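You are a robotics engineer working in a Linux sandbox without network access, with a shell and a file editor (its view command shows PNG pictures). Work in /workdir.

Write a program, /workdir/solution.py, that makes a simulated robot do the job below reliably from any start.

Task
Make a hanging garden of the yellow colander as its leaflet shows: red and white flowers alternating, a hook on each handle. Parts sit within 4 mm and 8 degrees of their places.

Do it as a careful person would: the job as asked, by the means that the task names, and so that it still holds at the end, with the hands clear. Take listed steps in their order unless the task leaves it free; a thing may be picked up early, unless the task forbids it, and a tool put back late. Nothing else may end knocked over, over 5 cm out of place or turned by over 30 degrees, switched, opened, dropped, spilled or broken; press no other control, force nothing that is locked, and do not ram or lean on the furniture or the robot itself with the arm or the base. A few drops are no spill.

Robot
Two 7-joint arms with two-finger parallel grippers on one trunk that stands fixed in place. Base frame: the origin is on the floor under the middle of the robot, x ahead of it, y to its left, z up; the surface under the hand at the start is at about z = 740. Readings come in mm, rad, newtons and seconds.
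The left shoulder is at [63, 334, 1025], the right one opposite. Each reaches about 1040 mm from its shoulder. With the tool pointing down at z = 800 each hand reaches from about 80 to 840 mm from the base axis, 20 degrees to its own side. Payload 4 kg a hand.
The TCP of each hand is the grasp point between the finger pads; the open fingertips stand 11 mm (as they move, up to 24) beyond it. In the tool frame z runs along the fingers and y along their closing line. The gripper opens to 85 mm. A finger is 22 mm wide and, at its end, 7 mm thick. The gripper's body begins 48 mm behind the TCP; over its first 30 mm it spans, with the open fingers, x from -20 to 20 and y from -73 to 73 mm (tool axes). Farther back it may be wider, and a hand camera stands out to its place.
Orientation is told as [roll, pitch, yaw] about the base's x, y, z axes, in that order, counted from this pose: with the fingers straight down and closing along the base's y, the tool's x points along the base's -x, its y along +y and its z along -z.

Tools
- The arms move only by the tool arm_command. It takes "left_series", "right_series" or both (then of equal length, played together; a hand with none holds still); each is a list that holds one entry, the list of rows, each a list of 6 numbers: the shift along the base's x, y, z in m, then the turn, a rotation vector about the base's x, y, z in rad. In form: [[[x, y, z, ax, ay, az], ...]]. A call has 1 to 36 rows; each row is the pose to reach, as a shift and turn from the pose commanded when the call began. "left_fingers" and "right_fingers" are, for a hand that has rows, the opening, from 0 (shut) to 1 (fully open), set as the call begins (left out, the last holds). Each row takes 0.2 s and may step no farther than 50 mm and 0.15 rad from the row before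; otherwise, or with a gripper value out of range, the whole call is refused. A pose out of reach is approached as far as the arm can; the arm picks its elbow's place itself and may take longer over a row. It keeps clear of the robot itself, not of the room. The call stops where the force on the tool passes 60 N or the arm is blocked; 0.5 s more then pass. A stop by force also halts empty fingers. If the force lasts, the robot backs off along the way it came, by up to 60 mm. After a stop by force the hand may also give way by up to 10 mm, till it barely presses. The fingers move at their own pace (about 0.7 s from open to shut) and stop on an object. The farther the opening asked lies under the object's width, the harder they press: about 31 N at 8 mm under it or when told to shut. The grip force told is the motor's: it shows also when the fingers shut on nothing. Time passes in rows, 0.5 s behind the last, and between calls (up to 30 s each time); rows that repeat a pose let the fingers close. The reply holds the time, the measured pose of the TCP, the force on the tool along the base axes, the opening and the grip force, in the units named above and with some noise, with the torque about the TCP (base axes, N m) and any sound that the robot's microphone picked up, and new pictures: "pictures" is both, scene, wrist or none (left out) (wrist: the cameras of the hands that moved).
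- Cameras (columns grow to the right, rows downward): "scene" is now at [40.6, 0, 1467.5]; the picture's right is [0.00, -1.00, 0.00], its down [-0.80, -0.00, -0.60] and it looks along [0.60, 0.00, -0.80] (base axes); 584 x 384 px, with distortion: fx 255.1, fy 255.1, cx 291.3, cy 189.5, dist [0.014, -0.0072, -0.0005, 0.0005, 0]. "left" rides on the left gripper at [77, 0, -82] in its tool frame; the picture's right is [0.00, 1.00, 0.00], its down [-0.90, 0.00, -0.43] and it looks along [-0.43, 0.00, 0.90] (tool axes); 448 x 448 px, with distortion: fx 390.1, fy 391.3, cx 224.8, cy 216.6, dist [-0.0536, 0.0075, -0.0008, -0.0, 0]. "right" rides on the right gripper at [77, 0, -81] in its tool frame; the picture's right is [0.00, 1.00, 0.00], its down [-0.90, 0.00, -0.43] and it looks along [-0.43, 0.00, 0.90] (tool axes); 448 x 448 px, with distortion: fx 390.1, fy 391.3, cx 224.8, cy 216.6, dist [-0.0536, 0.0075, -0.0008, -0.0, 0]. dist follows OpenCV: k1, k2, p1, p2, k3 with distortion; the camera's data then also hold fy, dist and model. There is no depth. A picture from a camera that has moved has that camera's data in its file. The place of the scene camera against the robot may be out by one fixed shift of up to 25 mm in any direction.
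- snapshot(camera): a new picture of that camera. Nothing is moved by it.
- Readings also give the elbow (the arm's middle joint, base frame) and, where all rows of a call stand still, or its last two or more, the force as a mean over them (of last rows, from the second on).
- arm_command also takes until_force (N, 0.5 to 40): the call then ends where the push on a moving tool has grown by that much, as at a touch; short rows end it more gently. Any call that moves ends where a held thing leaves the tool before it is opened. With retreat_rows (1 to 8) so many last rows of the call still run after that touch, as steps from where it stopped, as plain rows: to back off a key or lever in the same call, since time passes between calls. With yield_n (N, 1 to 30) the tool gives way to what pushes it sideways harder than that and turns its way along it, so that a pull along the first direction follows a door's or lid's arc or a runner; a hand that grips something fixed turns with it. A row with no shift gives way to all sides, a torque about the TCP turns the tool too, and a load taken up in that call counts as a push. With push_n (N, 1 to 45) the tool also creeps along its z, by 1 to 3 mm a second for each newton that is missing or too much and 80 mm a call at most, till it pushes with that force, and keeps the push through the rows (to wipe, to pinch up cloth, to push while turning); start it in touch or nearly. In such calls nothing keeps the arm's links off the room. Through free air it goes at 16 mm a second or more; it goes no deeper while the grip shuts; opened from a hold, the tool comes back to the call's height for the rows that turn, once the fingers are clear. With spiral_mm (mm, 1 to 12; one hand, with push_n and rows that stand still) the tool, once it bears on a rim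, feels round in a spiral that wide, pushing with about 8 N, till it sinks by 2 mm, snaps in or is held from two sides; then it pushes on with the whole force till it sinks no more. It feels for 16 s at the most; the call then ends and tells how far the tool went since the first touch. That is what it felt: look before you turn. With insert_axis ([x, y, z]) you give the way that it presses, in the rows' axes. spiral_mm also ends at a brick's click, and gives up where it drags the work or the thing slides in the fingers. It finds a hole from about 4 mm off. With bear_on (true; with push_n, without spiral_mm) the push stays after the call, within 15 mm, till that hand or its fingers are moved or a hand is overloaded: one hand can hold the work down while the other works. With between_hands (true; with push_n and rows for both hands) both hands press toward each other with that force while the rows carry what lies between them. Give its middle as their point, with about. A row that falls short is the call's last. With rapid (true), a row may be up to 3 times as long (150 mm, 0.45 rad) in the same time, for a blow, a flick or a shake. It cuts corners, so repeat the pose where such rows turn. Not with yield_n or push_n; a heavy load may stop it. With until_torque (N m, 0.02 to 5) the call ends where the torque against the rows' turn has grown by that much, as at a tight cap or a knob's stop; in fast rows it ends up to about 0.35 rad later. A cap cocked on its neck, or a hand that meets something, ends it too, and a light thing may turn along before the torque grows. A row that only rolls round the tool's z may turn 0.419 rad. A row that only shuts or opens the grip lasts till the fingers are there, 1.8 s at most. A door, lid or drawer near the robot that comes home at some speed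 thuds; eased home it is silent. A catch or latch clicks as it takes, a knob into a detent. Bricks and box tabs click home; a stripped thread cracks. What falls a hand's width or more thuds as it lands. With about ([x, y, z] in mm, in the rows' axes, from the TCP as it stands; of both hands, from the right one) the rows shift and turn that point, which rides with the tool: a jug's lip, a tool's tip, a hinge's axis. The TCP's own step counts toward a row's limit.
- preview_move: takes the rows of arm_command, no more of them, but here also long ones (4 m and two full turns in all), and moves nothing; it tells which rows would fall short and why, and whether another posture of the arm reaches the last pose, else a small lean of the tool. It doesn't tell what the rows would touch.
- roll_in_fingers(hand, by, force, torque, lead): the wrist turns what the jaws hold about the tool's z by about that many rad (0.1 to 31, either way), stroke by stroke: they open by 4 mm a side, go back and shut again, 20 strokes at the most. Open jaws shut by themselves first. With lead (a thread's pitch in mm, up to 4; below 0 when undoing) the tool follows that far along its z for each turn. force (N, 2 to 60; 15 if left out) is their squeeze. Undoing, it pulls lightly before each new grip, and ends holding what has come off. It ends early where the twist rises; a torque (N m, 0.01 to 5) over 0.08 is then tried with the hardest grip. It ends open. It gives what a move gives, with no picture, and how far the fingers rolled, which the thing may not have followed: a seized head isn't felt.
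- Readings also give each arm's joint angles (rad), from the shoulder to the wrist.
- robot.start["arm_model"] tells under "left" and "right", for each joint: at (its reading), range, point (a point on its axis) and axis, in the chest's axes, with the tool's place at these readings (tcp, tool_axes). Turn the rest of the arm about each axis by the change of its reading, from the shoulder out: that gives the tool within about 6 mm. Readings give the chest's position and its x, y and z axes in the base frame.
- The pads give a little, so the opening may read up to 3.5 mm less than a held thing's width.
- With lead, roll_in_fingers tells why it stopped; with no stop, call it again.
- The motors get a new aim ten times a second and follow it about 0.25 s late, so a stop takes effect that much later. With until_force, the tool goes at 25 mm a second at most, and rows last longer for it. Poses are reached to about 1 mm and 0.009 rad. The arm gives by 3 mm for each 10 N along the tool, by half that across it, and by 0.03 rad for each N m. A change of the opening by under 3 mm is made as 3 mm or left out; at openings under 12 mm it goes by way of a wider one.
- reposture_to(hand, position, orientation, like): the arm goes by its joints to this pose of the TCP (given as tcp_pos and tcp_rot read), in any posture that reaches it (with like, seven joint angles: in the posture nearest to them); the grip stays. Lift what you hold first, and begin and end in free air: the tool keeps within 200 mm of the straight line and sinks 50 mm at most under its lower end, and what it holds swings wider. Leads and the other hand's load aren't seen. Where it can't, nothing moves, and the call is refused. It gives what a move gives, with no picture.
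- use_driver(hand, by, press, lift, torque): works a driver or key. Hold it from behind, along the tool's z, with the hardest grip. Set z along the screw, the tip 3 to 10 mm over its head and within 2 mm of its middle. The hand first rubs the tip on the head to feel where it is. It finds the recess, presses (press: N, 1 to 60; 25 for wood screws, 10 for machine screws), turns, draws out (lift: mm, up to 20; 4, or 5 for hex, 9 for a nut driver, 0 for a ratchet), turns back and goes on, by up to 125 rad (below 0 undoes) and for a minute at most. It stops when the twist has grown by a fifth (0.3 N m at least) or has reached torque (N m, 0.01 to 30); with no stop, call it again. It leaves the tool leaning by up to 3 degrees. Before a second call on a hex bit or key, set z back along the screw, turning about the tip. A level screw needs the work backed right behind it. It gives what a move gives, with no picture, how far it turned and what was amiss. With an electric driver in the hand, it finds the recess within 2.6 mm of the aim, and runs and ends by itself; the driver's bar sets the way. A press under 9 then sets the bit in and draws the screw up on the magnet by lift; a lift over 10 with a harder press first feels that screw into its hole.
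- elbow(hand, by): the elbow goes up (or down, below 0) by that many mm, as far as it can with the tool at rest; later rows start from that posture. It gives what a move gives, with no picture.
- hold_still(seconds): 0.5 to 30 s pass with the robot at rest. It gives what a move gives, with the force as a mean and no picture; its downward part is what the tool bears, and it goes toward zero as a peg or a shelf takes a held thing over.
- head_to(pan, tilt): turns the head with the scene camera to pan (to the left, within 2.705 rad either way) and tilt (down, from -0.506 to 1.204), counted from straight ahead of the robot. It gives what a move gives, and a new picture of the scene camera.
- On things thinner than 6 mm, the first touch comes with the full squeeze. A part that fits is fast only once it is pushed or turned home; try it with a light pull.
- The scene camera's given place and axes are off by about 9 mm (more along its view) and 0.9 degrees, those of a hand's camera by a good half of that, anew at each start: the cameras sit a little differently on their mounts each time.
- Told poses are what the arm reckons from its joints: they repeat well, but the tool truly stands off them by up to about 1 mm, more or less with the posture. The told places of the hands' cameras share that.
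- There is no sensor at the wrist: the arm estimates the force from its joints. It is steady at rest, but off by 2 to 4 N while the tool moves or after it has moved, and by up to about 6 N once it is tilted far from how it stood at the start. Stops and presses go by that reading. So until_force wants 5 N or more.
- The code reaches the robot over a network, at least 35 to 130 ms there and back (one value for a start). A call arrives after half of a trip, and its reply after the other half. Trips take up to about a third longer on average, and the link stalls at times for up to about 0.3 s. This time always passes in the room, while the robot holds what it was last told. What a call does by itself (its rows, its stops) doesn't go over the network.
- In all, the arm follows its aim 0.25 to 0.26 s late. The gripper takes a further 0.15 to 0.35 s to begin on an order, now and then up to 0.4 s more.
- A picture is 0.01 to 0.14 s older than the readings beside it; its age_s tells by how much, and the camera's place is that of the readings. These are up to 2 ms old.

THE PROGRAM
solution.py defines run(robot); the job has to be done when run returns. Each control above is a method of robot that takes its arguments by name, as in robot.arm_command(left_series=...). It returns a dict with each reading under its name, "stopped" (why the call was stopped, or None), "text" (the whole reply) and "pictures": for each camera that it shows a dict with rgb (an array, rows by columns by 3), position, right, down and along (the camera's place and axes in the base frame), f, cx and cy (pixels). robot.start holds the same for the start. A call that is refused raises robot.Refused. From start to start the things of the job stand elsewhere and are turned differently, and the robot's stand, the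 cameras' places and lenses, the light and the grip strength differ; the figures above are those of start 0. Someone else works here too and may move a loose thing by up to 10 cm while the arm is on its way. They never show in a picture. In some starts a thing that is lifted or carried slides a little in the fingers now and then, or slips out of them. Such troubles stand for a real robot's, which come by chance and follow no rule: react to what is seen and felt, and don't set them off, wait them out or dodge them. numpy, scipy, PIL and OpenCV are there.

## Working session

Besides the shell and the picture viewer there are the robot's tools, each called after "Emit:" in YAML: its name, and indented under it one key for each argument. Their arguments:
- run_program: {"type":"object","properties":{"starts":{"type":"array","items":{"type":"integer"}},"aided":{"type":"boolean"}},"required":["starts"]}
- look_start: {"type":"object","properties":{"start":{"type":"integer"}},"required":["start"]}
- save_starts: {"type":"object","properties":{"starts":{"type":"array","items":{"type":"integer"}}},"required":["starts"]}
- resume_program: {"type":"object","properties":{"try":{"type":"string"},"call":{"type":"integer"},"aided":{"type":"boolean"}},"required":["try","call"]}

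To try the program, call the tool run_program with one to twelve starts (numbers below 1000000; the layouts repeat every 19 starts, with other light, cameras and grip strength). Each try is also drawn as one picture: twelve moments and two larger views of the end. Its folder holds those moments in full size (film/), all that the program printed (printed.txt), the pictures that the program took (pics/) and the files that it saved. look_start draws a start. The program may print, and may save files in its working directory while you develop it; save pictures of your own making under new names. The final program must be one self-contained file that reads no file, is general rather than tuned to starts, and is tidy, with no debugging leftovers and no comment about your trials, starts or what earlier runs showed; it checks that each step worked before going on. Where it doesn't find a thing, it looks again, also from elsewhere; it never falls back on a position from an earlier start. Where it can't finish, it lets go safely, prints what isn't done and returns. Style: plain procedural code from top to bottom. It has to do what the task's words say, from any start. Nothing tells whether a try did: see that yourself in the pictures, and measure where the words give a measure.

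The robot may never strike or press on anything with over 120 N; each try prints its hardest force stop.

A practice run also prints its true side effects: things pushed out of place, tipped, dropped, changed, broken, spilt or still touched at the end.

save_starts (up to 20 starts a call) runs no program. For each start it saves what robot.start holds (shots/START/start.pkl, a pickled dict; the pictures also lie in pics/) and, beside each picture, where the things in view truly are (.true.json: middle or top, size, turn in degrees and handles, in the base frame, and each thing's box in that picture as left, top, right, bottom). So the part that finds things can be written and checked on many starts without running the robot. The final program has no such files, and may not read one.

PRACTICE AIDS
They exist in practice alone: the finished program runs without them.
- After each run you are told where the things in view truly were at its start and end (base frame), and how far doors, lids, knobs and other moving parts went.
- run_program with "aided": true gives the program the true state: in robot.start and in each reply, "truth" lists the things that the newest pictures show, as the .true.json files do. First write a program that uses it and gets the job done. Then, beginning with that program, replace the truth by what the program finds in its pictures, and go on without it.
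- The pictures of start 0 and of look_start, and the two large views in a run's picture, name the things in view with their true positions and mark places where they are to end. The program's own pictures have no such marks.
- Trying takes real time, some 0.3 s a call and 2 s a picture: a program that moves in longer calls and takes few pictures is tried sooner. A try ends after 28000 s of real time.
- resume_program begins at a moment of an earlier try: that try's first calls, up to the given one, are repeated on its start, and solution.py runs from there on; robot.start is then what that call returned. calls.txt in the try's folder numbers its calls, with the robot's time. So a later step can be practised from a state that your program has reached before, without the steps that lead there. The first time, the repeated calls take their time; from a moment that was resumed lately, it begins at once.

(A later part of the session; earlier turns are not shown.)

```bash
cd /workdir; ls; cat build.sh; wc -l dev/*.py; cat dev/a_motion.py
```

```text
__pycache__
ba1.pkl
ba1.py
ba2.pkl
ba2.py
build.sh
bx.sh
cache.pkl
cal.pkl
dev
dev_bak_033
dev_bak_035
ds.py
ed.py
ends.pkl
exp
fall.py
fallen.pkl
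falls.py
geo.py
hk.py
ld.py
lf.pkl
lg.py
me.py
me2.py
me3.py
mkres.py
mkres2.py
mont.py
mv.py
old
pics
res.pkl
rs.py
runs
shots
shown.pkl
slots.pkl
solution.py
start0
strays.pkl
sv.py
t1.py
t2.py
t3.py
t4.py
t5.py
t6.py
t7.py
t8.py
t9.py
tcal.py
tcal2.py
tcal3.py
tf.py
tf2.py
tfh.py
th.py
tk.py
tplan.py
tr.py
ts.py
tse.py
tsl.py
tsl2.py
tst.py
tst2.py
tw.py
v
wall.pkl
world.pkl
#!/bin/bash
cd /workdir/dev
if [ "$1" = final ]; then cat [a-n]_*.py z_run.py | grep -v '#DEV' > ../solution.py; else cat [a-n]_*.py z_run.py rec.py > ../solution.py; fi
cd ..; python -m py_compile solution.py; wc -l solution.py
  245 dev/a_motion.py
  143 dev/b_camera.py
  136 dev/c_colander.py
  157 dev/d_parts.py
  337 dev/e_plan.py
  361 dev/f_job.py
  375 dev/g_hooks.py
   41 dev/rec.py
   55 dev/z_run.py
 1850 total
"""Build the hanging garden in the yellow colander, in the order of its leaflet.

Lengths are in mm and angles in rad, in the robot's base frame. A hand's attitude is a heading (the
side that its camera is on) and a lean (how far the fingers point that way instead of straight
down), so the closing line is always level.
"""
from contextlib import suppress
from types import SimpleNamespace

import cv2
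import numpy as np
from scipy import ndimage
from scipy.optimize import least_squares
from scipy.spatial import cKDTree
from scipy.spatial.transform import Rotation

UP = np.array([0.0, 0.0, 1.0])
SHOULDER = {"left": np.array([60.0, 330.0, 1025.0]), "right": np.array([60.0, -330.0, 1025.0])}
OTHER = {"left": "right", "right": "left"}
UPPER_ARM, FOREARM, WRIST_BACK = 420.8, 314.4, 309.5
MIN_REACH, MAX_REACH = 280.0, 724.0
OFF_THE_WALL = 160.0  # The wrist keeps this far from the wall on the right, which carries a rail of pegs.
CAMERA_AT = np.array([77.0, 0.0, -82.0])
CAMERA_ALONG = np.array([-0.43, 0.0, 0.903])
LOOK_DOWN = 0.44

rig = SimpleNamespace()
job = SimpleNamespace()


# ---------------------------------------------------------------- moving the arms

def wrap(angle, period=2 * np.pi):
    return (angle + period / 2) % period - period / 2


def level(angle):
    return np.array([np.cos(angle), np.sin(angle), 0.0])


def bearing(vector):
    return np.arctan2(vector[1], vector[0])


def turn(angle):
    return np.array([level(angle), level(angle + np.pi / 2), UP]).T


def apart(a, b):
    return np.hypot(a[0] - b[0], a[1] - b[1])


def tool_axes(heading, lean):
    ahead = level(heading)
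    return np.array([ahead * np.cos(lean) + UP * np.sin(lean), level(heading - np.pi / 2),
                     ahead * np.sin(lean) - UP * np.cos(lean)]).T


def attitude_of(axes):
    return np.arctan2(axes[0, 1], -axes[1, 1]), np.arctan2(axes[2, 0], -axes[2, 2])


def backed(pose, distance):
    """A hand's pose drawn back along its fingers."""
    return (pose[0] - distance * tool_axes(*pose[1:])[:, 2], *pose[1:])


def outward(hand, point):
    return bearing(np.asarray(point)[:2] - SHOULDER[hand][:2])


def unwound(hand, point, heading):
    """The heading that the wrist reaches without turning the camera past the shoulder."""
    return outward(hand, point) + wrap(heading - outward(hand, point))


def tool_frame(hand):
    axes = Rotation.from_euler("xyz", rig.reading[hand + "_tcp_rot"]).as_matrix() @ np.diag([-1.0, 1.0, -1.0])
    return np.array(rig.reading[hand + "_tcp_pos"], float), axes


def tool_pose(hand):
    pos, axes = tool_frame(hand)
    heading, lean = attitude_of(axes)
    return pos, unwound(hand, pos, heading), lean


def wrist_from_shoulder(hand, pos, heading, lean):
    return pos - WRIST_BACK * tool_axes(heading, lean)[:, 2] - SHOULDER[hand]


def within_reach(hand, pos, heading, lean):
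    """The point itself, or the nearest one at that height that the arm reaches clear of the wall."""
    wrist = wrist_from_shoulder(hand, pos, heading, lean)
    inward = (0.0, max(0.0, rig.wall + OFF_THE_WALL - wrist[1] - SHOULDER[hand][1]), 0.0)
    pos, wrist = pos + inward, wrist + inward
    limits = np.sqrt(np.maximum(np.array([MIN_REACH, MAX_REACH]) ** 2 - wrist[2] ** 2, 1.0))
    return pos + np.append(wrist[:2], 0.0) * (np.clip(1.0, *limits / np.hypot(*wrist[:2])) - 1)


def elbow_up(hand, pos, heading, lean):
    """Joint angles for a pose with the elbow right above the line from shoulder to wrist."""
    wrist = wrist_from_shoulder(hand, pos, heading, lean)
    span = np.linalg.norm(wrist)
    bend = np.arccos(np.clip((span ** 2 - UPPER_ARM ** 2 - FOREARM ** 2) / (2 * UPPER_ARM * FOREARM), -1, 1))
    slant = np.arccos(wrist[2] / span) - np.arctan2(FOREARM * np.sin(bend), UPPER_ARM + FOREARM * np.cos(bend))
    forearm = Rotation.from_euler("ZY", [bearing(wrist), slant + bend]).as_matrix()
    tool = forearm.T @ tool_axes(heading, lean) @ turn(np.pi)
    roll = bearing(tool[:, 2])
    if abs(roll) > np.pi / 2 + 0.8 * np.hypot(*tool[:2, 2]):
        roll = wrap(roll, np.pi)
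    tool = turn(-roll) @ tool
    side = np.sign(SHOULDER[hand][1])
    return np.array([-side * bearing(wrist), slant, 0.0, bend, side * roll, np.arctan2(tool[0, 2], tool[2, 2]),
                     side * np.arctan2(tool[1, 0], tool[1, 1])])


def command(hand, rows, opening=None, **options):
    options[hand + "_series"] = [np.array(rows, float).tolist()]
    if opening is not None:
        options[hand + "_fingers"] = float(np.clip(opening / 85, 0, 1))
    rig.reading = rig.robot.arm_command(**options)
    return rig.reading["stopped"]


def move(hand, pos, heading=None, lean=None, opening=None, step=36.0, settle=1, **options):
    """Go straight to a pose. Returns why the move was stopped, or None."""
    pos0, heading0, lean0 = tool_pose(hand)
    pos = np.asarray(pos, float)
    heading = heading0 if heading is None else unwound(hand, pos, heading)
    lean = lean0 if lean is None else lean
    count = int(max(1, np.ceil(np.linalg.norm(pos - pos0) / step), np.ceil(np.hypot(heading - heading0, lean - lean0) / 0.11)))
    while True:
        way = np.linspace([*pos0, heading0, lean0], [*pos, heading, lean], count + 1)
        detour = np.array([within_reach(hand, pose[:3], *pose[3:]) - pose[:3] for pose in way])
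        way[:, :3] += detour - np.linspace(detour[0], detour[-1], count + 1)
        if np.linalg.norm(np.diff(way[:, :3], axis=0), axis=1).max() < 44 or count > 200:
            break
        count += 2
    way = np.vstack([way[1:]] + [way[-1]] * settle)
    for first in range(0, len(way), 24):
        here, axes = tool_frame(hand)
        rows = np.array([[*(pose[:3] - here) / 1000, *Rotation.from_matrix(tool_axes(*pose[3:]) @ axes.T).as_rotvec()]
                         for pose in way[first:first + 24]])
        catch_up = np.linspace(0, rows[0], int(max(np.linalg.norm(rows[0].reshape(2, 3), axis=1) / (0.048, 0.14))) + 2)[1:-1]
        if command(hand, np.vstack([catch_up, rows]), opening, **options):
            break
    return rig.reading["stopped"]


def move_exactly(hand, pos, heading, lean, **options):
    stopped = move(hand, pos, heading, lean, **options)
    for _ in range(2):
        if not stopped and np.linalg.norm(tool_frame(hand)[0] - pos) > 0.7:
            stopped = move(hand, pos, heading, lean)
    return stopped


def set_fingers(hand, opening):
    """Ask for an opening, and return what it is once the fingers have come to rest."""
    command(hand, np.zeros((5, 6)), opening)
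    for _ in range(4):
        before = rig.reading[hand + "_opening"]
        command(hand, np.zeros((1, 6)))
        if abs(rig.reading[hand + "_opening"] - before) < 0.8:
            break
    return rig.reading[hand + "_opening"]


def rise(hand, height, **options):
    pos, heading, lean = tool_pose(hand)
    if pos[2] < height - 2:
        return move(hand, within_reach(hand, np.array([pos[0], pos[1], height]), heading, lean), **options)
    return None


def back_off(hand, distance):
    pos, axes = tool_frame(hand)
    move(hand, within_reach(hand, pos - distance * axes[:, 2], *attitude_of(axes)), step=15)


def swing(hand, pos, heading, lean):
    """Cross free air by the joints, which keeps the elbow up, in short legs, which keep the way straight."""
    start, goal = np.hstack(tool_pose(hand)), np.hstack([pos, unwound(hand, pos, heading), lean])
    stops = [start, goal]
    if abs(goal - start)[3] > 0.5:
        stops[1:1] = [np.append(stop[:4], np.clip(stop[4], -0.1, 0.4)) for stop in stops if not -0.5 < stop[4] < 0.95]
    for leg in np.vstack([np.linspace(a, b, int(max(np.linalg.norm((b - a)[:3]) / 300, *abs(b - a)[3:] / (2.2, 0.9))) + 2)[1:]
                          for a, b in zip(stops, stops[1:])]):
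        pose = within_reach(hand, leg[:3], *leg[3:]), *leg[3:]
        try:
            rig.reading = rig.robot.reposture_to(hand=hand, position=pose[0].tolist(), like=elbow_up(hand, *pose).tolist(),
                                                 orientation=[0.0, float(leg[4]), float(wrap(leg[3] + np.pi))])
        except rig.robot.Refused:
            log('REFUSED', hand, pose, rig.reading[hand + "_joint angles"], elbow_up(hand, *pose), __import__('sys').exc_info()[1])  #DEV
            move(hand, *pose)
        if rig.reading["stopped"]:
            return rig.reading["stopped"]
    return None


def travel(hand, pos, heading, lean, height):
    """Go up to a safe height and across to above a point."""
    goal = within_reach(hand, np.array([pos[0], pos[1], max(height, pos[2])]), heading, lean)
    stopped = rise(hand, height, settle=0)
    return stopped if stopped and tool_frame(hand)[0][2] < height - 30 else swing(hand, goal, heading, lean)


def parking(hand):
    return within_reach(hand, np.array([300.0, np.sign(SHOULDER[hand][1]) * 580.0, 1100.0]), 0.0, 0.0)


def reaches(hand, pos, heading, lean):
    """Whether the arm takes a pose with ease, clear of the wall, the trunk and the other hand's parking place."""
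    wrist = wrist_from_shoulder(hand, pos, heading, lean)
    x, y, z = wrist + SHOULDER[hand]
    if not (MIN_REACH - 1 < np.linalg.norm(wrist) < MAX_REACH + 1 and y > rig.wall + OFF_THE_WALL - 1
            and np.hypot(x, y) > (280 if z < 1000 else 200)
            and min(apart(point, parking(OTHER[hand])) for point in (pos, (x, y))) > 200):
        return False
    joints, (low, high) = elbow_up(hand, pos, heading, lean), rig.ranges[hand].T
    return joints[0] < 1.25 and (np.abs(joints - (low + high) / 2) < np.minimum((high - low) / 2 - 0.06, 2.8)).all()


def park(hand):
    if hand in rig.out:
        travel(hand, parking(hand), 0.0, 0.0, rig.table + 300)
        rig.out.remove(hand)


def take_turn(hand):
    """Clear the table for one hand."""
    park(OTHER[hand])
    rig.out.add(hand)


def view(hand, target, distance, spin=0.0, lean=LOOK_DOWN):
    """Take a picture of a point from above with an empty hand."""
    take_turn(hand)
    heading = outward(hand, target) + spin
    pos = target - tool_axes(heading, lean) @ (CAMERA_AT + CAMERA_ALONG * distance)
    pos = within_reach(hand, pos, heading, lean)
    if travel(hand, pos, heading, lean, rig.table + 270) or (pos[2] < rig.table + 270 and move(hand, pos, heading, lean)):
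        raise RuntimeError("the %s arm was stopped on its way" % hand)
    return snapshot(hand)
```

```bash
cd /workdir; cat dev/f_job.py
```

```text
# ---------------------------------------------------------------- following the colander

def garden_edges():
    """What is seen of the garden from above, in the frame of the disc."""
    kinds = [kind for kind, _ in job.done]
    curves = [RIM[:4]]
    for hole in range(6):
        filling = [kind for kind, k in job.done if k == hole]
        rims = PARTS["pot"].outline + PARTS["pot"].seat * UP if filling else ring(24.5, 130.5)[None]
        curves.append(rims[:1 if len(filling) > 1 else 2] + HOLES[hole])
    top = [kind for kind in ("disc", "cup", "stopper") if kind in kinds][-1]
    curves.append(PARTS[top].outline[top == "disc":][:2] + PARTS[top].seat * UP)
    return np.vstack(curves)


def follow_colander(cam, trust=0.5):
    """Update the colander's pose from a picture. Returns how far it was off, or None if it is not seen."""
    if ("disc", None) in job.done:
        curves, yaw = garden_edges(), job.yaw + job.skew
        shifts = lattice(np.arange(-112, 113, 4), np.arange(-112, 113, 4), [0])
        scores = agreement(cam, standing(curves[:, ::2], shifts + (*job.at[:2], yaw), rig.table), 2.5)
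        start = shifts[np.argmax(scores * (1 + 0.3 * (np.abs(shifts).max(1) < 6)))] + (*job.at[:2], yaw)
        place, score = fit_edges([cam], lambda p: standing(curves, p, rig.table), start, [1.5, 1.5, 0.02], 1.5)
        turned, trust = place[2] - yaw, trust * min(1.0, (score / 0.4) ** 2)
        log('  garden', place[:2] - job.at[:2], np.degrees(turned), score)  #DEV
    else:
        fit = fit_drain_holes([cam], rig.mount[cam.hand], np.array([*job.at, 0, 0, job.yaw]))
        log('  drain', fit and (fit[0] - job.at, np.degrees(wrap(fit[1] - job.yaw, np.pi / 3))))  #DEV
        if fit is None:
            return None
        place, turned, trust, score = fit[0], wrap(fit[1] - job.yaw, np.pi / 3), 1.6 * trust, 1.0
    off = max(apart(place, job.at), 100 * abs(turned))
    if score < (0.12 if off < 6 else 0.2):
        return None
    share = trust if off < 6 else 1.0
    job.at, job.yaw = job.at + share * np.append(place[:2] - job.at[:2], 0), job.yaw + share * turned
    return off


def refind_colander(hand):
    """Look for the colander from higher up, with an empty hand. Returns the picture."""
    for spin in (0.0, 0.8, -0.8, 1.6, -1.6):
        cam = view(hand, job.at + 100 * UP, 400, spin)
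        off = follow_colander(cam)
        if off is not None and off < 6:
            return cam
    raise RuntimeError("the colander was lost from sight")


# ---------------------------------------------------------------- taking a part and setting it down

SOFT = ("pad", "red", "white")


def nearest(things, point, limit):
    return min((thing for thing in things if apart(thing.at, point) < limit),
               key=lambda thing: apart(thing.at, point), default=None)


def lift(hand, body):
    """Lift a thing, given as points on it, and bring it out from under the colander's rim if it reaches there."""
    away = level(bearing(body.mean(0) - job.at))
    overlap = (colander_surface() @ away).max() + 6 - (body @ away).min() if body[:, 2].min() < rig.table + 10 else 0
    move(hand, tool_frame(hand)[0] + 50 * UP + max(overlap, 0) * away, step=15, settle=0)


def pick(thing, plan):
    """Grip a loose thing and lift it. Returns it as a load, with its pose in the tool's frame, or None."""
    shape, hand, attitude = PARTS[thing.kind], plan.hand, (plan.heading, plan.lean)
    sight = (plan.heading, max(plan.lean, 0.15)) if shape.fallen else attitude
    width, opened, shut = shape.jaws
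    take_turn(hand)
    set_fingers(hand, opened)
    high = grip_point(shape, thing.at, *attitude) + (190 if thing.kind == "disc" else 135 - shape.low) * UP
    if cross(hand, high, *sight) or move(hand, within_reach(hand, high, *sight), *sight):
        return None
    if thing.at[2] < rig.table + 5:
        found = note_things(snapshot(hand), shape.part if shape.fallen else None)
        forget(thing)
        seen = nearest([other for other in found if other.kind == thing.kind], thing.at, 10)
        log('  seen', seen and (seen.at - thing.at, seen.score))  #DEV
        if seen is None or (shape.fallen and shape.fallen.tilt < 3 and abs(wrap(seen.yaw - thing.yaw)) > 0.15):
            return None
        thing = seen
        if clearance(obstacles(thing), hand, grip_point(shape, thing.at, *attitude), *attitude, opened) < 4 < plan.take_merit - 8:
            return None
    if move(hand, grip_point(shape, thing.at, *sight) + (shape.height - shape.low + 14) * UP, *sight, until_force=10):
        return None
    freedoms = ([shift((1.2, 0, 0)), shift((0, 1.2, 0))] + [shift(1.5 * UP)] * int(thing.at[2] > rig.table + 5)
                + [twist(0.03 * UP)] * (shape.period > 0))
    place, axes, score = fit_pose(snapshot(hand), shape.outline, thing.at, turn(thing.yaw), thing.at, freedoms, 1.0)
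    log('  close', place - thing.at, score, true(shape.part, place))  #DEV
    forget(thing)
    if score < 0.6 * shape.least:
        return None
    goal = grip_point(shape, place, *attitude)
    move(hand, goal + (shape.height - shape.low + 6) * UP, *attitude)
    move(hand, goal, *attitude, step=10, until_force=8)
    if tool_frame(hand)[0][2] > goal[2] + (5 if shape.fallen else 3):
        log('  STOPPED EARLY', tool_frame(hand)[0] - goal, rig.reading["stopped"])  #DEV
        return None
    held = set_fingers(hand, shut)
    log('  grip', held, rig.reading[hand + "_gripper_force"], tool_frame(hand)[0] - goal)  #DEV
    if not (shut - 3 if shape.part in SOFT else width - 7) < held < width + 6:
        set_fingers(hand, opened)
        return None
    pos, tool = tool_frame(hand)
    job.load = SimpleNamespace(kind=thing.kind, hand=hand, foot=(place - pos) @ tool * (1, 0, 1), axes=tool.T @ axes,
                               width=held, colour=shape.part in SOFT and between_fingers(shape.part, snapshot(hand)))
    lift(hand, surface(thing))
    return job.load


def between_fingers(part, cam):
    """How many pixels between the fingers have the colour of a soft part."""
    return (coloured(cam, "pad") if part == "pad" else leafy(cam))[200:, 160:290].sum()


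def still_held(cam):
    """Whether the load is still in the fingers: a hard one keeps them apart, a soft one has to be seen."""
    load, part = job.load, PARTS[job.load.kind].part
    log('  held', between_fingers(part, cam), load.colour, true(part, tool_frame(load.hand)[0] + tool_frame(load.hand)[1] @ load.foot))  #DEV
    if between_fingers(part, cam) < load.colour / 4 if part in SOFT else rig.reading[load.hand + "_opening"] < load.width - 4:
        log('  LOST', load.kind, rig.reading[load.hand + "_opening"])  #DEV
        job.load = None
    return job.load is not None


def let_go():
    """Open the fingers round the load, and lift the hand clear of it."""
    hand, shape = job.load.hand, PARTS[job.load.kind]
    job.load = None
    set_fingers(hand, max(shape.jaws[0], rig.reading[hand + "_opening"]) + (22 if shape.part in ("red", "white") else 12))
    rise(hand, tool_frame(hand)[0][2] + 80, step=20)


def lay_down(lean, slack=15):
    """Put the load on a bare place of the table, with the hand at a lean. It may touch some mm early. Returns that place."""
    load = job.load
    shape, hand = PARTS[load.kind], load.hand
    body = shape.fallen.body if shape.fallen else np.zeros((1, 3))
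    height = -((load.foot + body @ load.axes.T) @ tool_axes(0, lean).T)[:, 2].min()
    wrong_way_round = bool(shape.fallen) and (tool_axes(0, lean) @ load.axes)[0, 0] < -0.7
    for attempt in range(4):
        goal, heading = free_spot(hand, shape.radius, height, lean, 1.6 * wrong_way_round)
        log('  lay down', goal, heading, lean)  #DEV
        if goal is None:
            break
        stopped = cross(hand, goal, heading, lean, shape.radius, 100)
        if not still_held(snapshot(hand)):
            return goal
        if not (stopped or move(hand, goal + (45 + slack) * UP, heading, lean, until_force=15)):
            move(hand, goal - (1.5 if shape.part in SOFT else 6) * UP, heading, lean, step=6, until_force=7)
        log('  laid', tool_frame(hand)[0] - goal, rig.reading["stopped"])  #DEV
        if tool_frame(hand)[0][2] < goal[2] + slack + 20 * attempt:
            let_go()
            return goal
        job.failures.append((hand, goal, heading, lean))
    raise RuntimeError("there is no room to put the %s down" % shape.part)


def pinch(hand, opening):
    """Close the fingers from an opening on, step by step, till they press lightly. False if they meet nothing."""
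    for asked in np.arange(opening, 13, -3.2):
        set_fingers(hand, asked)
        if rig.reading[hand + "_gripper_force"] > 1.5:
            return True
    return False


def fetch(part, body, floor):
    """Bring a part that lies anyhow, given as points on it, to a bare place. Returns where to look for it then."""
    plan = plan_fetch(body, floor)
    log('FETCH', part, plan)  #DEV
    if plan is None:
        raise RuntimeError("the fallen %s is out of reach" % part)
    hand, (pos, *attitude), before = plan.hand, plan.pose, backed(plan.pose, 65)
    take_turn(hand)
    set_fingers(hand, plan.opening)
    if not (cross(hand, *before) or move(hand, within_reach(hand, *before), *attitude, until_force=10)):
        move(hand, pos, *attitude, step=8, until_force=8)
    log('  reached', tool_frame(hand)[0] - pos, rig.reading["stopped"])  #DEV
    arrived = np.linalg.norm(tool_frame(hand)[0] - pos) < 9
    if arrived and (pinch(hand, min(plan.width - 3, 45)) if part in SOFT else set_fingers(hand, 0) > 10):
        tool = tool_axes(*attitude)
        log('  grip', rig.reading[hand + "_opening"], rig.reading[hand + "_gripper_force"])  #DEV
        job.load = SimpleNamespace(kind=part, hand=hand, foot=(body[:, 2].min() - pos[2]) * tool[2], axes=tool.T, width=14,
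                                   colour=part in SOFT and between_fingers(part, snapshot(hand)))
        lift(hand, body)
        return lay_down(attitude[1], 60)
    set_fingers(hand, plan.opening)
    back_off(hand, 50)
    job.failures.append((hand, pos, *attitude))
    return pos


def measure_disc(cam):
    """Correct how the disc is turned in the fingers, by its holes."""
    pos, tool = tool_frame(job.load.hand)
    foot = pos + tool @ job.load.foot
    _, axes, score = fit_pose(cam, PARTS["disc"].outline, foot, tool @ job.load.axes, foot,
                              [shift(vector) for vector in np.eye(3)] + [twist(0.035 * UP)], 1.5)
    log('  disc in hand', _ - foot, np.degrees(wrap(bearing(axes[:, 0]) - bearing(tool @ job.load.axes[:, 0]))), score)  #DEV
    if score > 0.12:
        job.load.axes = tool.T @ axes


def set_in(heading, hole):
    """Carry the load to its seat, lower it till it bears and let go. False if it did not get there."""
    load = job.load
    shape, hand, sure = PARTS[load.kind], load.hand, False
    lean = np.arctan2(load.axes[0, 2], -load.axes[2, 2])
    entry = {"pad": 40, "cup": 72, "pot": 51, "red": 60, "white": 60}.get(load.kind, 20) * UP

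    def aim():
        turned = heading + (load.kind == "disc") * wrap(job.yaw - bearing(tool_axes(heading, lean) @ load.axes[:, 0]), np.pi / 3)
        return seat_of(load.kind, hole) - tool_axes(turned, lean) @ load.foot, turned, lean

    for _ in range(6):
        stopped = cross(hand, *aim(), shape.radius, -(tool_axes(0, lean) @ load.foot)[2])
        cam = snapshot(hand)
        if not still_held(cam):
            return False
        off = None if stopped else follow_colander(cam)
        if off is None and not stopped and not sure:
            refind_colander(OTHER[hand])
            sure = True
        elif not stopped and (off is None or off < 6):
            move_exactly(hand, aim()[0] + entry, *aim()[1:], step=20)
            cam = snapshot(hand)
            if not still_held(cam):
                return False
            if load.kind == "disc":
                measure_disc(cam)
            if (follow_colander(cam, 0.0) or 0) < 6:
                move_exactly(hand, aim()[0] + entry, *aim()[1:], settle=0)
                move(hand, aim()[0] - 1.5 * UP, *aim()[1:], step=8, until_force=8)
                log('  down', tool_frame(hand)[0] - aim()[0], rig.reading["stopped"], rig.reading[hand + "_contact_force"])  #DEV
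                if tool_frame(hand)[0][2] < aim()[0][2] + (4 if load.kind == "stopper" else 11):
                    let_go()
                    return True
                rise(hand, aim()[0][2] + 90, step=12)
                break
    look_for(load.kind, lay_down(lean))
    return False


def at_seat(kind, hole, cam):
    """The thing that a picture shows at a seat, or None, with how many times the allowed error it is off."""
    shape, flower = PARTS[kind], kind in ("red", "white")
    seat = seat_of(kind, hole)
    rough = nearest(find_things(kind, cam, seat[2]), seat, 25)
    if flower and not rough:
        return None
    freedoms = [shift((1.5, 0, 0)), shift((0, 1.5, 0))] + [shift(2 * UP)] * (shape.seat < 91 or kind == "disc") + [twist(0.03 * UP)] * (shape.period > 0)
    place, axes, score = fit_pose(cam, shape.outline, rough.at if rough else seat, turn(rough.yaw if rough else job.yaw), seat, freedoms, 1.2)
    skew = wrap(bearing(axes[:, 0]) - job.yaw, np.pi / 3) * (kind == "disc")
    error = max(apart(place, seat) / (7 if flower else 3), abs(place[2] - seat[2]) / 5, abs(skew) / 0.025)
    log('  seated', place - seat, np.degrees(skew), score, error, true(kind, seat))  #DEV
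    if score < (0.85 if rough else 1.05) * shape.least:
        return None
    return SimpleNamespace(kind=kind, at=place, yaw=bearing(axes[:, 0]), score=score, error=error, skew=skew)


def view_seat(kind, hole, hand, spin=0.0):
    take_turn(hand)
    set_fingers(hand, 85)
    cam = view(hand, (seat_of(kind, hole) + job.at) / 2 + 60 * UP, 290, spin)
    follow_colander(cam)
    return cam


def check_seat(kind, hole, cam):
    """Look at a seat in a picture, and from above if that does not show the part well seated."""
    thing = at_seat(kind, hole, cam)
    for spin in (0.9, -0.4):
        if thing is None or thing.error > 1:
            thing = at_seat(kind, hole, view_seat(kind, hole, cam.hand, spin))
    return thing


def clear_the_way(thing, seat, hole):
    """Set aside the loose part that most hinders taking a thing. False if that does not help."""
    def gain(other):
        everything = job.loose
        forget(other)
        plan = plan_take(thing, seat, hole)
        job.loose = everything
        return plan.take_merit if plan else -np.inf

    near = [(gain(other), other) for other in job.loose if 0 < apart(other.at, thing.at) < 190 and PARTS[other.kind].radius < 50]
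    merit, blocker = max(near, key=lambda pair: pair[0], default=(0, None))
    plan = merit > 14 and plan_take(blocker)
    log('ASIDE', blocker, merit, plan)  #DEV
    if plan and pick(blocker, plan):
        look_for(PARTS[blocker.kind].part, lay_down(plan.put_lean))
    return bool(plan)


def search_garden(part):
    """Look at the colander from all round for a lost part and take it off, unless it is a pot that has found a hole.

    Returns where to look for it then, or None if it is not there.
    """
    hand = min(SHOULDER, key=lambda hand: apart(SHOULDER[hand], job.at))
    cam = view_seat(part, None, hand)
    pots = find_things(part, cam, seat_of(part)[2]) if part == "pot" else []
    job.done += [(part, hole) for hole in range(6) if (part, hole) not in job.done and nearest(pots, seat_of(part, hole), 3)]
    if not missing(part):
        return job.at
    floor = rig.table + (130.5 if ("disc", None) in job.done else 30)
    body = fit_stray(part, [mark_colours(view(hand, job.at + 150 * UP, 340, spin, lean), part)
                            for spin, lean in ((0, 1.0), (0, LOOK_DOWN), (1.6, -0.1), (0, -0.1), (-1.6, -0.1))], floor)
    return None if body is None else fetch(part, body, floor)


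def put_in(part, hole=None, cam=None):
    """Bring one part to its seat, of which there may be a picture. A fallen one is stood up first, and one that sits badly is taken again."""
    near, corrections = job.at, 0
    for _ in range(18):
        seated = cam and check_seat(part, hole, cam)
        if seated and seated.error <= min(1 + 0.3 * corrections, 2):
            job.done.append((part, hole))
            job.skew += seated.skew
        if (part, hole) in job.done:
            return
        if not seated:
            look_for(part, near)
            taken_to = search_garden(part) if missing(part) and PARTS[part].profile else None
            if taken_to is not None:
                near, cam = taken_to, view_seat(part, hole, min(rig.out))
                continue
        seat, corrections = seat_of(part, hole), corrections + bool(seated)
        plans = [(plan_take(thing, seat, hole), thing) for thing in ([seated] if seated else loose(part))]
        plan, thing = max((pair for pair in plans if pair[0]), default=(None, None),
                          key=lambda pair: pair[0].merit + 10 * (pair[0].hand in rig.out))
        fallen = [thing for thing in loose(part) if PARTS[thing.kind].fallen]
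        if fallen and not seated and (plan is None or plan.take_merit < -5):
            forget(fallen[0])
            near, cam = fetch(part, surface(fallen[0]), rig.table), None
            continue
        if plan is None:
            raise RuntimeError("no %s was found within reach" % part)
        log(thing.kind, hole, thing.at[:2], plan.hand, np.degrees([plan.heading, getattr(plan, 'put_heading', 0)]).round(), plan.lean, plan.put_lean, plan.take_merit, plan.merit, rig.reading["time_s"])  #DEV
        near, cam = thing.at, None
        if not seated and plan.take_merit < 10 and clear_the_way(thing, seat, hole):
            continue
        if not pick(thing, plan):
            job.failures.append((plan.hand, thing.at, plan.heading, plan.lean))
            cam = seated and view_seat(part, hole, plan.hand)
        elif PARTS[thing.kind].fallen:
            near = lay_down(plan.put_lean)
        elif set_in(plan.put_heading, hole):
            cam = snapshot(plan.hand)
            if part != "disc":
                follow_colander(cam)
        else:
            job.failures.append((plan.hand, seat, plan.put_heading, plan.lean))
            cam = view_seat(part, hole, plan.hand)
    raise RuntimeError("the %s could not be put in" % part)
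```

```bash
cd /workdir; cat dev/z_run.py; cat dev/d_parts.py; cat exp/body.py; cat mkres2.py
```

```text
# ---------------------------------------------------------------- the job

def inspect():
    """Look the garden over, and put right what is no longer in its place."""
    cam = refind_colander("right")
    for kind, hole in [step for step in job.done if step[0] in ("red", "white", "stopper")]:
        thing = check_seat(kind, hole, cam)
        if thing is None or thing.error > 2:
            job.done.remove((kind, hole))
            put_in(kind, hole, view_seat(kind, hole, "right"))
    for side in (0, 1):
        if not hook_hangs(side):
            job.hung.remove(side)
            hang_hook(side)


def build_garden():
    measure_colander()
    take_stock()
    holes = sorted(range(6), key=lambda hole: -apart(seat_of("pot", hole), SHOULDER["right"]))
    for kind in ("pad", "disc", "cup"):
        put_in(kind)
    for hole in holes:
        put_in("pot", hole)
    for hole in holes:
        put_in(("red", "white")[hole % 2], hole)
    put_in("stopper")
    for side in (0, 1):
        hang_hook(side)
    inspect()


def run(robot):
    rig.robot, rig.reading, rig.out = robot, robot.start, {"left", "right"}
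    rig.table, rig.wall = 740.0, -520.0
    rig.ranges = {hand: np.array(robot.start["arm_model"][hand]["range"]) for hand in SHOULDER}
    rig.mount = {hand: np.zeros(6) for hand in SHOULDER}
    rig.grey = {hand: np.zeros(2) for hand in SHOULDER}
    job.loose, job.done, job.hung, job.failures = [], [], [], []
    job.skew, job.load, job.block = 0.0, None, None
    try:
        build_garden()
    except (RuntimeError, robot.Refused) as trouble:
        print("Stopped:", trouble)
        if job.load:
            with suppress(RuntimeError, robot.Refused):
                lay_down(np.clip(tool_pose(job.load.hand)[2], 0.0, 0.9), 100)
    park("left")
    park("right")
    placed = [kind for kind, _ in job.done] + ["hook"] * len(job.hung)
    missing = ["%d %s" % (count - placed.count(kind), kind) for kind, count in dict(NEEDED, block=0, hook=2).items()
               if placed.count(kind) < count]
    print("Not in place: " + ", ".join(missing) if missing else "The hanging garden is finished.")

# ---------------------------------------------------------------- the parts, and finding them

def rectangle(half_length, half_width, height, middle=0.0):
    return lines(np.array([(middle + x * half_length, y * half_width, height)
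                           for x, y in ((1, 1), (-1, 1), (-1, -1), (1, -1), (1, 1))]), 24)


def thrice(points):
    return np.array([points @ turn(k * 2 * np.pi / 3).T for k in range(3)])


# Seen from above, a part has an outline of edges and a face of its tint, maybe beside darker spots.
# It is gripped at the height "grip" with the fingertips no lower than "low"; "jaws" are its width,
# the opening to come with and the opening to ask for. Its foot ends "seat" over the table.
HOLES = np.array([77.5 * level(np.pi / 6 + k * np.pi / 3) for k in range(6)])
FLOWER = dict(radius=25, height=96, period=2 * np.pi / 3, least=0.4, outline=thrice(ring(12.1, 87, (11.7, 0), 42)[np.r_[-12:12]]),
              face=thrice(ring(6, 90, (12, 0), 8)).reshape(-1, 3), grip=70, low=55, jaws=(46, 64, 44), seat=94,
              profile=[(13, 0), (19.5, 46), (23.5, 52), (23.5, 70), (20, 96)])
NEEDED = {"pad": 1, "disc": 1, "cup": 1, "pot": 6, "red": 3, "white": 3, "stopper": 1, "block": 1}
PARTS = {kind: SimpleNamespace(**{"period": 0.0, "dark": None, "fallen": None, "profile": None, "part": kind, **fields}) for kind, fields in {
    "pad": dict(radius=27, height=20, outline=np.array([ring(27, 20)]), least=0.45, face=ring(17, 20),
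                tint=(-0.61, -0.10), spread=(0.3, 0.22), grip=13, low=5, jaws=(54, 72, 41), seat=32,
                profile=[(27, 0), (27, 20)]),
    "disc": dict(radius=115, height=22, period=np.pi / 3, least=0.4,
                 outline=np.array([ring(114.7, 6.5), ring(26, 22), ring(20.7, 22)] + [ring(24.5, 6.5, hole) for hole in HOLES]),
                 face=np.vstack([ring(42, 6.5, count=12), ring(108, 6.5, count=12)]), tint=(0.25, -0.24),
                 spread=(0.13, 0.13), grip=18, low=9, jaws=(52, 72, 44), seat=124),
    "cup": dict(radius=25, height=80, outline=np.array([ring(25, 80), ring(15.8, 80)]), least=0.52, face=ring(20.3, 80),
                dark=ring(9, 80, count=8), tint=(0.03, -0.08), spread=(0.1, 0.14), grip=73, low=63, jaws=(50, 68, 41), seat=84,
                profile=[(19.5, 0), (19.5, 62), (25, 63), (25, 80)]),
    "pot": dict(radius=28, height=54, outline=np.array([ring(28.2, 54), ring(23.7, 54)]), least=0.45, face=ring(25, 54),
                tint=(0.5, -0.18), spread=(0.17, 0.14), grip=51, low=41, jaws=(55, 72, 46), seat=90,
                profile=[(17, 0), (23.5, 38), (28, 39), (28, 54)]),
    "red": dict(FLOWER, tint=(1.15, 0.26), spread=(0.45, 0.3)),
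    "white": dict(FLOWER, tint=(-0.03, 0.04), spread=(0.14, 0.16), dark=thrice(ring(2, 74, (-20, 0), 3)).reshape(-1, 3)),
    "stopper": dict(radius=24, height=33, outline=np.array([ring(23.3, 11), ring(7.8, 33)]), least=0.38, face=ring(15, 11),
                    tint=(-0.47, 0.42), spread=(0.3, 0.22), grip=25, low=14, jaws=(16, 40, 8), seat=155,
                    profile=[(15, 0), (23.3, 9), (22, 12), (8, 13), (8, 33)]),
    "block": dict(radius=67, height=57, period=np.pi, least=0.38, face=lattice(np.linspace(-55, 55, 8), [-11, 11], [24]),
                  outline=np.vstack([rectangle(65, 18, 24), rectangle(13, 2.7, 24, 32.5)[::2], rectangle(13, 2.7, 24, -32.5)[::2]]),
                  tint=(0.3, -0.3), spread=(0.19, 0.25)),
}.items()}


def flanks(*corners):
    """Both flanks of a round part between pairs of (radius, height) corners."""
    return np.array([lines(np.array([(0, side * r, z) for r, z in pair]), 24)[0] for pair in corners for side in (1, -1)])


def arch(radius, height):
    return ring(radius, height, count=48)[None, 12:36]


def body_of(kind):
    """Points spread evenly over the side of a round part that stands at the origin."""
    radii, heights = np.transpose(PARTS[kind].profile)
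    return np.vstack([ring(np.interp(z, heights, radii), z, count=17) for z in np.linspace(0, heights[-1], heights[-1].astype(int) // 3 + 1)])


def add_fallen(name, kind, tilt, held, outline, face, dark, least):
    """Enter a way in which a part comes to rest after a fall: tilted toward x, with its height "held" over the origin."""
    axes = Rotation.from_rotvec([0, tilt, 0]).as_matrix()
    foot = -np.array([held * np.sin(tilt), 0, (body_of(kind) @ axes.T)[:, 2].min()])
    body, outline, face, dark = (None if points is None else points @ axes.T + foot for points in (body_of(kind), outline, face, dark))
    grip = foot[2] + held * np.cos(tilt)
    PARTS[name] = SimpleNamespace(**dict(
        vars(PARTS[kind]), fallen=SimpleNamespace(tilt=tilt, body=body), period=2 * np.pi, height=body[:, 2].max(),
        outline=outline, face=face, dark=dark, least=least, grip=grip, low=max(grip - 13, 3)))


add_fallen("lying cup", "cup", 1.48, 70,
           np.vstack([flanks([(19.5, 2), (19.5, 60)], [(25, 63), (25, 80)]), arch(19, 0), arch(25, 80)]),
           lattice([-12], [-9, 0, 9], np.linspace(8, 72, 6)), lattice([0], [-30, 30], [10, 30, 50]), 0.47)
add_fallen("lying pot", "pot", 1.32, 44,
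           np.vstack([flanks([(17, 0), (23.5, 38)], [(28, 41), (28, 54)]), arch(17, 0), arch(28, 54)]),
           lattice([-10], [-10, 0, 10], np.linspace(8, 48, 6)), None, 0.42)
add_fallen("upturned pot", "pot", np.pi, 47, np.array([ring(17, 0), ring(28, 40)]),
           np.vstack([ring(11, 0, count=12), ring(23, 40, count=12)]), None, 0.5)
add_fallen("lying stopper", "stopper", 2.27, 10, np.array([ring(23.3, 9), ring(15, 0)]), ring(10, 0), None, 0.38)
PARTS["lying stopper"].jaws = (47, 64, 38)
BLOOMS = [ring(9.5, 0, (87, side * 11), 36)[:, [2, 1, 0]] - (7, 0, 0) for side in (1, -1)]
for colour in ("red", "white"):
    add_fallen("lying " + colour, colour, 1.38, 48,
               np.vstack([flanks([(13, 2), (19.5, 44)]), arch(13, 0), [BLOOMS[0][np.r_[-5:19]], BLOOMS[1][np.r_[-18:6]]]]),
               lattice([-8], [-14, -11, -8, 8, 11, 14], [84, 87, 90]), lattice([-12], [-9, 0, 9], [55, 65]), 0.3)
    PARTS["lying " + colour].jaws = (45, 64, 41)


def coloured(cam, kind):
    return (np.abs(cam.tint - PARTS[kind].tint) < PARTS[kind].spread).all(2)


def leafy(cam):
    return (cam.tint[..., 0] < -0.2) & (cam.tint[..., 1] < -0.3)


def standing(curves, poses, foot):
    """Curves at poses given as x, y and, where it matters, yaw."""
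    return posed(curves, np.c_[poses[:, :2], np.full(len(poses), foot)], poses[:, 2:].sum(1)[:, None] * UP)


def find_things(kind, cam, foot):
    """Things of a kind that rest at a height, picked by the tint of their face and fitted by their edges."""
    shape, mask = PARTS[kind], coloured(cam, kind)
    if kind.endswith("white"):
        reach = np.ones((int(26000 / (cam.at[2] - foot - 60)) | 1, 1))
        mask &= cv2.dilate(cv2.dilate(cv2.erode(leafy(cam).astype(np.uint8), None), reach), reach.T) > 0
    cell = 6.0 if shape.radius > 50 else 3.0
    spots = unproject(cam, np.vstack([np.argwhere(mask)[::5, ::-1], [[224, 224]]]), foot + shape.face[0, 2])[:, :2]
    spots = np.unique(np.round(spots[np.linalg.norm(spots - cam.at[:2], axis=1) < 900] / cell), axis=0) * cell
    poses = np.vstack([np.c_[spots - (turn(yaw) @ shape.face[0])[:2], np.full(len(spots), yaw)]
                       for yaw in np.arange(0, shape.period + 0.01, 0.8 / cell)])[:, :3 if shape.period else 2]

    def mean_at(image, points):
        return sample(image, project(cam, standing(points, poses, foot))).mean(1) if len(poses) else np.zeros(0)

    poses = poses[mean_at(mask, shape.face[1::5]) > 0.5]
    poses = poses[mean_at(mask, shape.face) > 0.7]
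    if shape.dark is not None:
        poses = poses[mean_at(cam.bright, shape.face) > 1.3 * mean_at(cam.bright, shape.dark)]
    if kind in ("lying red", "lying white"):
        poses = poses[mean_at(leafy(cam), shape.dark) > 0.3]
    found = []
    scores = agreement(cam, standing(shape.outline, poses, foot), cell / 2) if len(poses) else []
    while len(poses) and scores.max() > 0.45 * shape.least:
        near = np.linalg.norm(poses[:, :2] - poses[scores.argmax(), :2], axis=1) < 1.5 * shape.radius
        starts = poses[near][np.argsort(-scores[near])[:12 if shape.fallen else 1:2]]
        pose, score = max((fit_edges([cam], lambda p: standing(shape.outline, p, foot), start,
                                     [cell / 2, cell / 2, 0.3 / cell][:len(start)], cell / 3) for start in starts),
                          key=lambda fit: fit[1])
        known = any(old.kind == kind and apart(old.at, pose) < 6 for old in job.loose)
        if score > shape.least * (0.7 if known else 1):
            found.append(SimpleNamespace(kind=kind, at=np.array([*pose[:2], foot]), yaw=pose[2:].sum(), score=score))
        poses, scores = poses[~near], scores[~near]
    return found


def leaflet_points(across, heights):
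    """Points on the leaflet's sloping board, from the middle of its foot."""
    return np.stack(np.broadcast_arrays(0.56 * np.asarray(heights), across, heights), -1)


def find_leaflet(cam):
    """Points all over the leaflet's stand, or None if it is not in the picture."""
    corners = leaflet_points([-211, -211, 0, 211, 211, 0, -211], [0, 266, 266, 266, 0, 0, 0])
    curves = np.vstack([lines(corners), lines(leaflet_points(0, [10, 240]))]
                       + [lines(leaflet_points([-202, 0, 202], height)) for height in (85, 163, 240)])
    poses = lattice(np.arange(640, 900, 8), np.arange(-400, 500, 12), np.arange(-0.3, 0.31, 0.05))
    scores = agreement(cam, standing(curves[:, ::2], poses, rig.table), 4)
    pose, score = max((fit_edges([cam], lambda p: standing(curves, p, rig.table), start, [3, 5, 0.02], 2.5)
                       for start in poses[np.argsort(-scores)[:60:4]]), key=lambda fit: fit[1])
    if score < 0.3:
        return None
    board = leaflet_points(*lattice(np.linspace(-212, 212, 31), np.linspace(0, 266, 23)).T)
    sides = lattice(np.linspace(0, 196, 15), [-212, 212], np.linspace(0, 266, 20))
    return standing(np.vstack([board, sides[sides[:, 0] >= 0.56 * sides[:, 2]]]), pose[None], rig.table)[0]

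def body():
    h="right"
    def trace(o,n=7):
        out=[]
        command(h,np.zeros((1,6)),o); out.append((rig.reading["time_s"],rig.reading[h+"_opening"],rig.reading[h+"_gripper_force"]))
        for _ in range(n):
            command(h,np.zeros((1,6))); out.append((rig.reading["time_s"],rig.reading[h+"_opening"],rig.reading[h+"_gripper_force"]))
        log('ask',o,[(round(t-out[0][0],1),a,b) for t,a,b in out])
    for o in (45,41.8,38.6,35.4,32.2,29.0,27,25,22.2,19.4,15): trace(o,2)
    set_fingers(h,85)
    for o in (45,41.8,38.6,35.4,32.2,29.0,27,25,22.2,19.4,15):
        t=rig.reading["time_s"]; command(h,np.zeros((5,6)),o); log('five',o,rig.reading["time_s"]-t,rig.reading[h+"_opening"])
# builds exp/e7.py: resume from snapshots given as run:call ; body in exp/body.py
import sys,glob,pickle,base64,zlib
from fall import *
ST={}
for a in sys.argv[1:]:
    d,i=a.split(':'); i=int(i); L,S,J=run_of('runs/'+d)
    j,r=S[i]; j=dict(j,leaflet=J['leaflet'].astype(np.float32),clutter=J['clutter'])
    reading_at(L,i); ST[rig.reading['time_s']]=(j,r)
b=base64.b64encode(zlib.compress(pickle.dumps(ST))).decode()
open('exp/e7.py','w').write('''
def run(robot):
    import pickle,base64,zlib
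    ST=pickle.loads(zlib.decompress(base64.b64decode("%s")))
    rig.reading=robot.hold_still(seconds=0.5)
    J,R=ST[min(ST,key=lambda t:abs(t-rig.reading["time_s"]))]
    vars(job).update(J); vars(rig).update(R)
    rig.robot=robot
    body()
    park("left"); park("right")
'''%b+open('exp/body.py').read())
print(sorted(ST))
```

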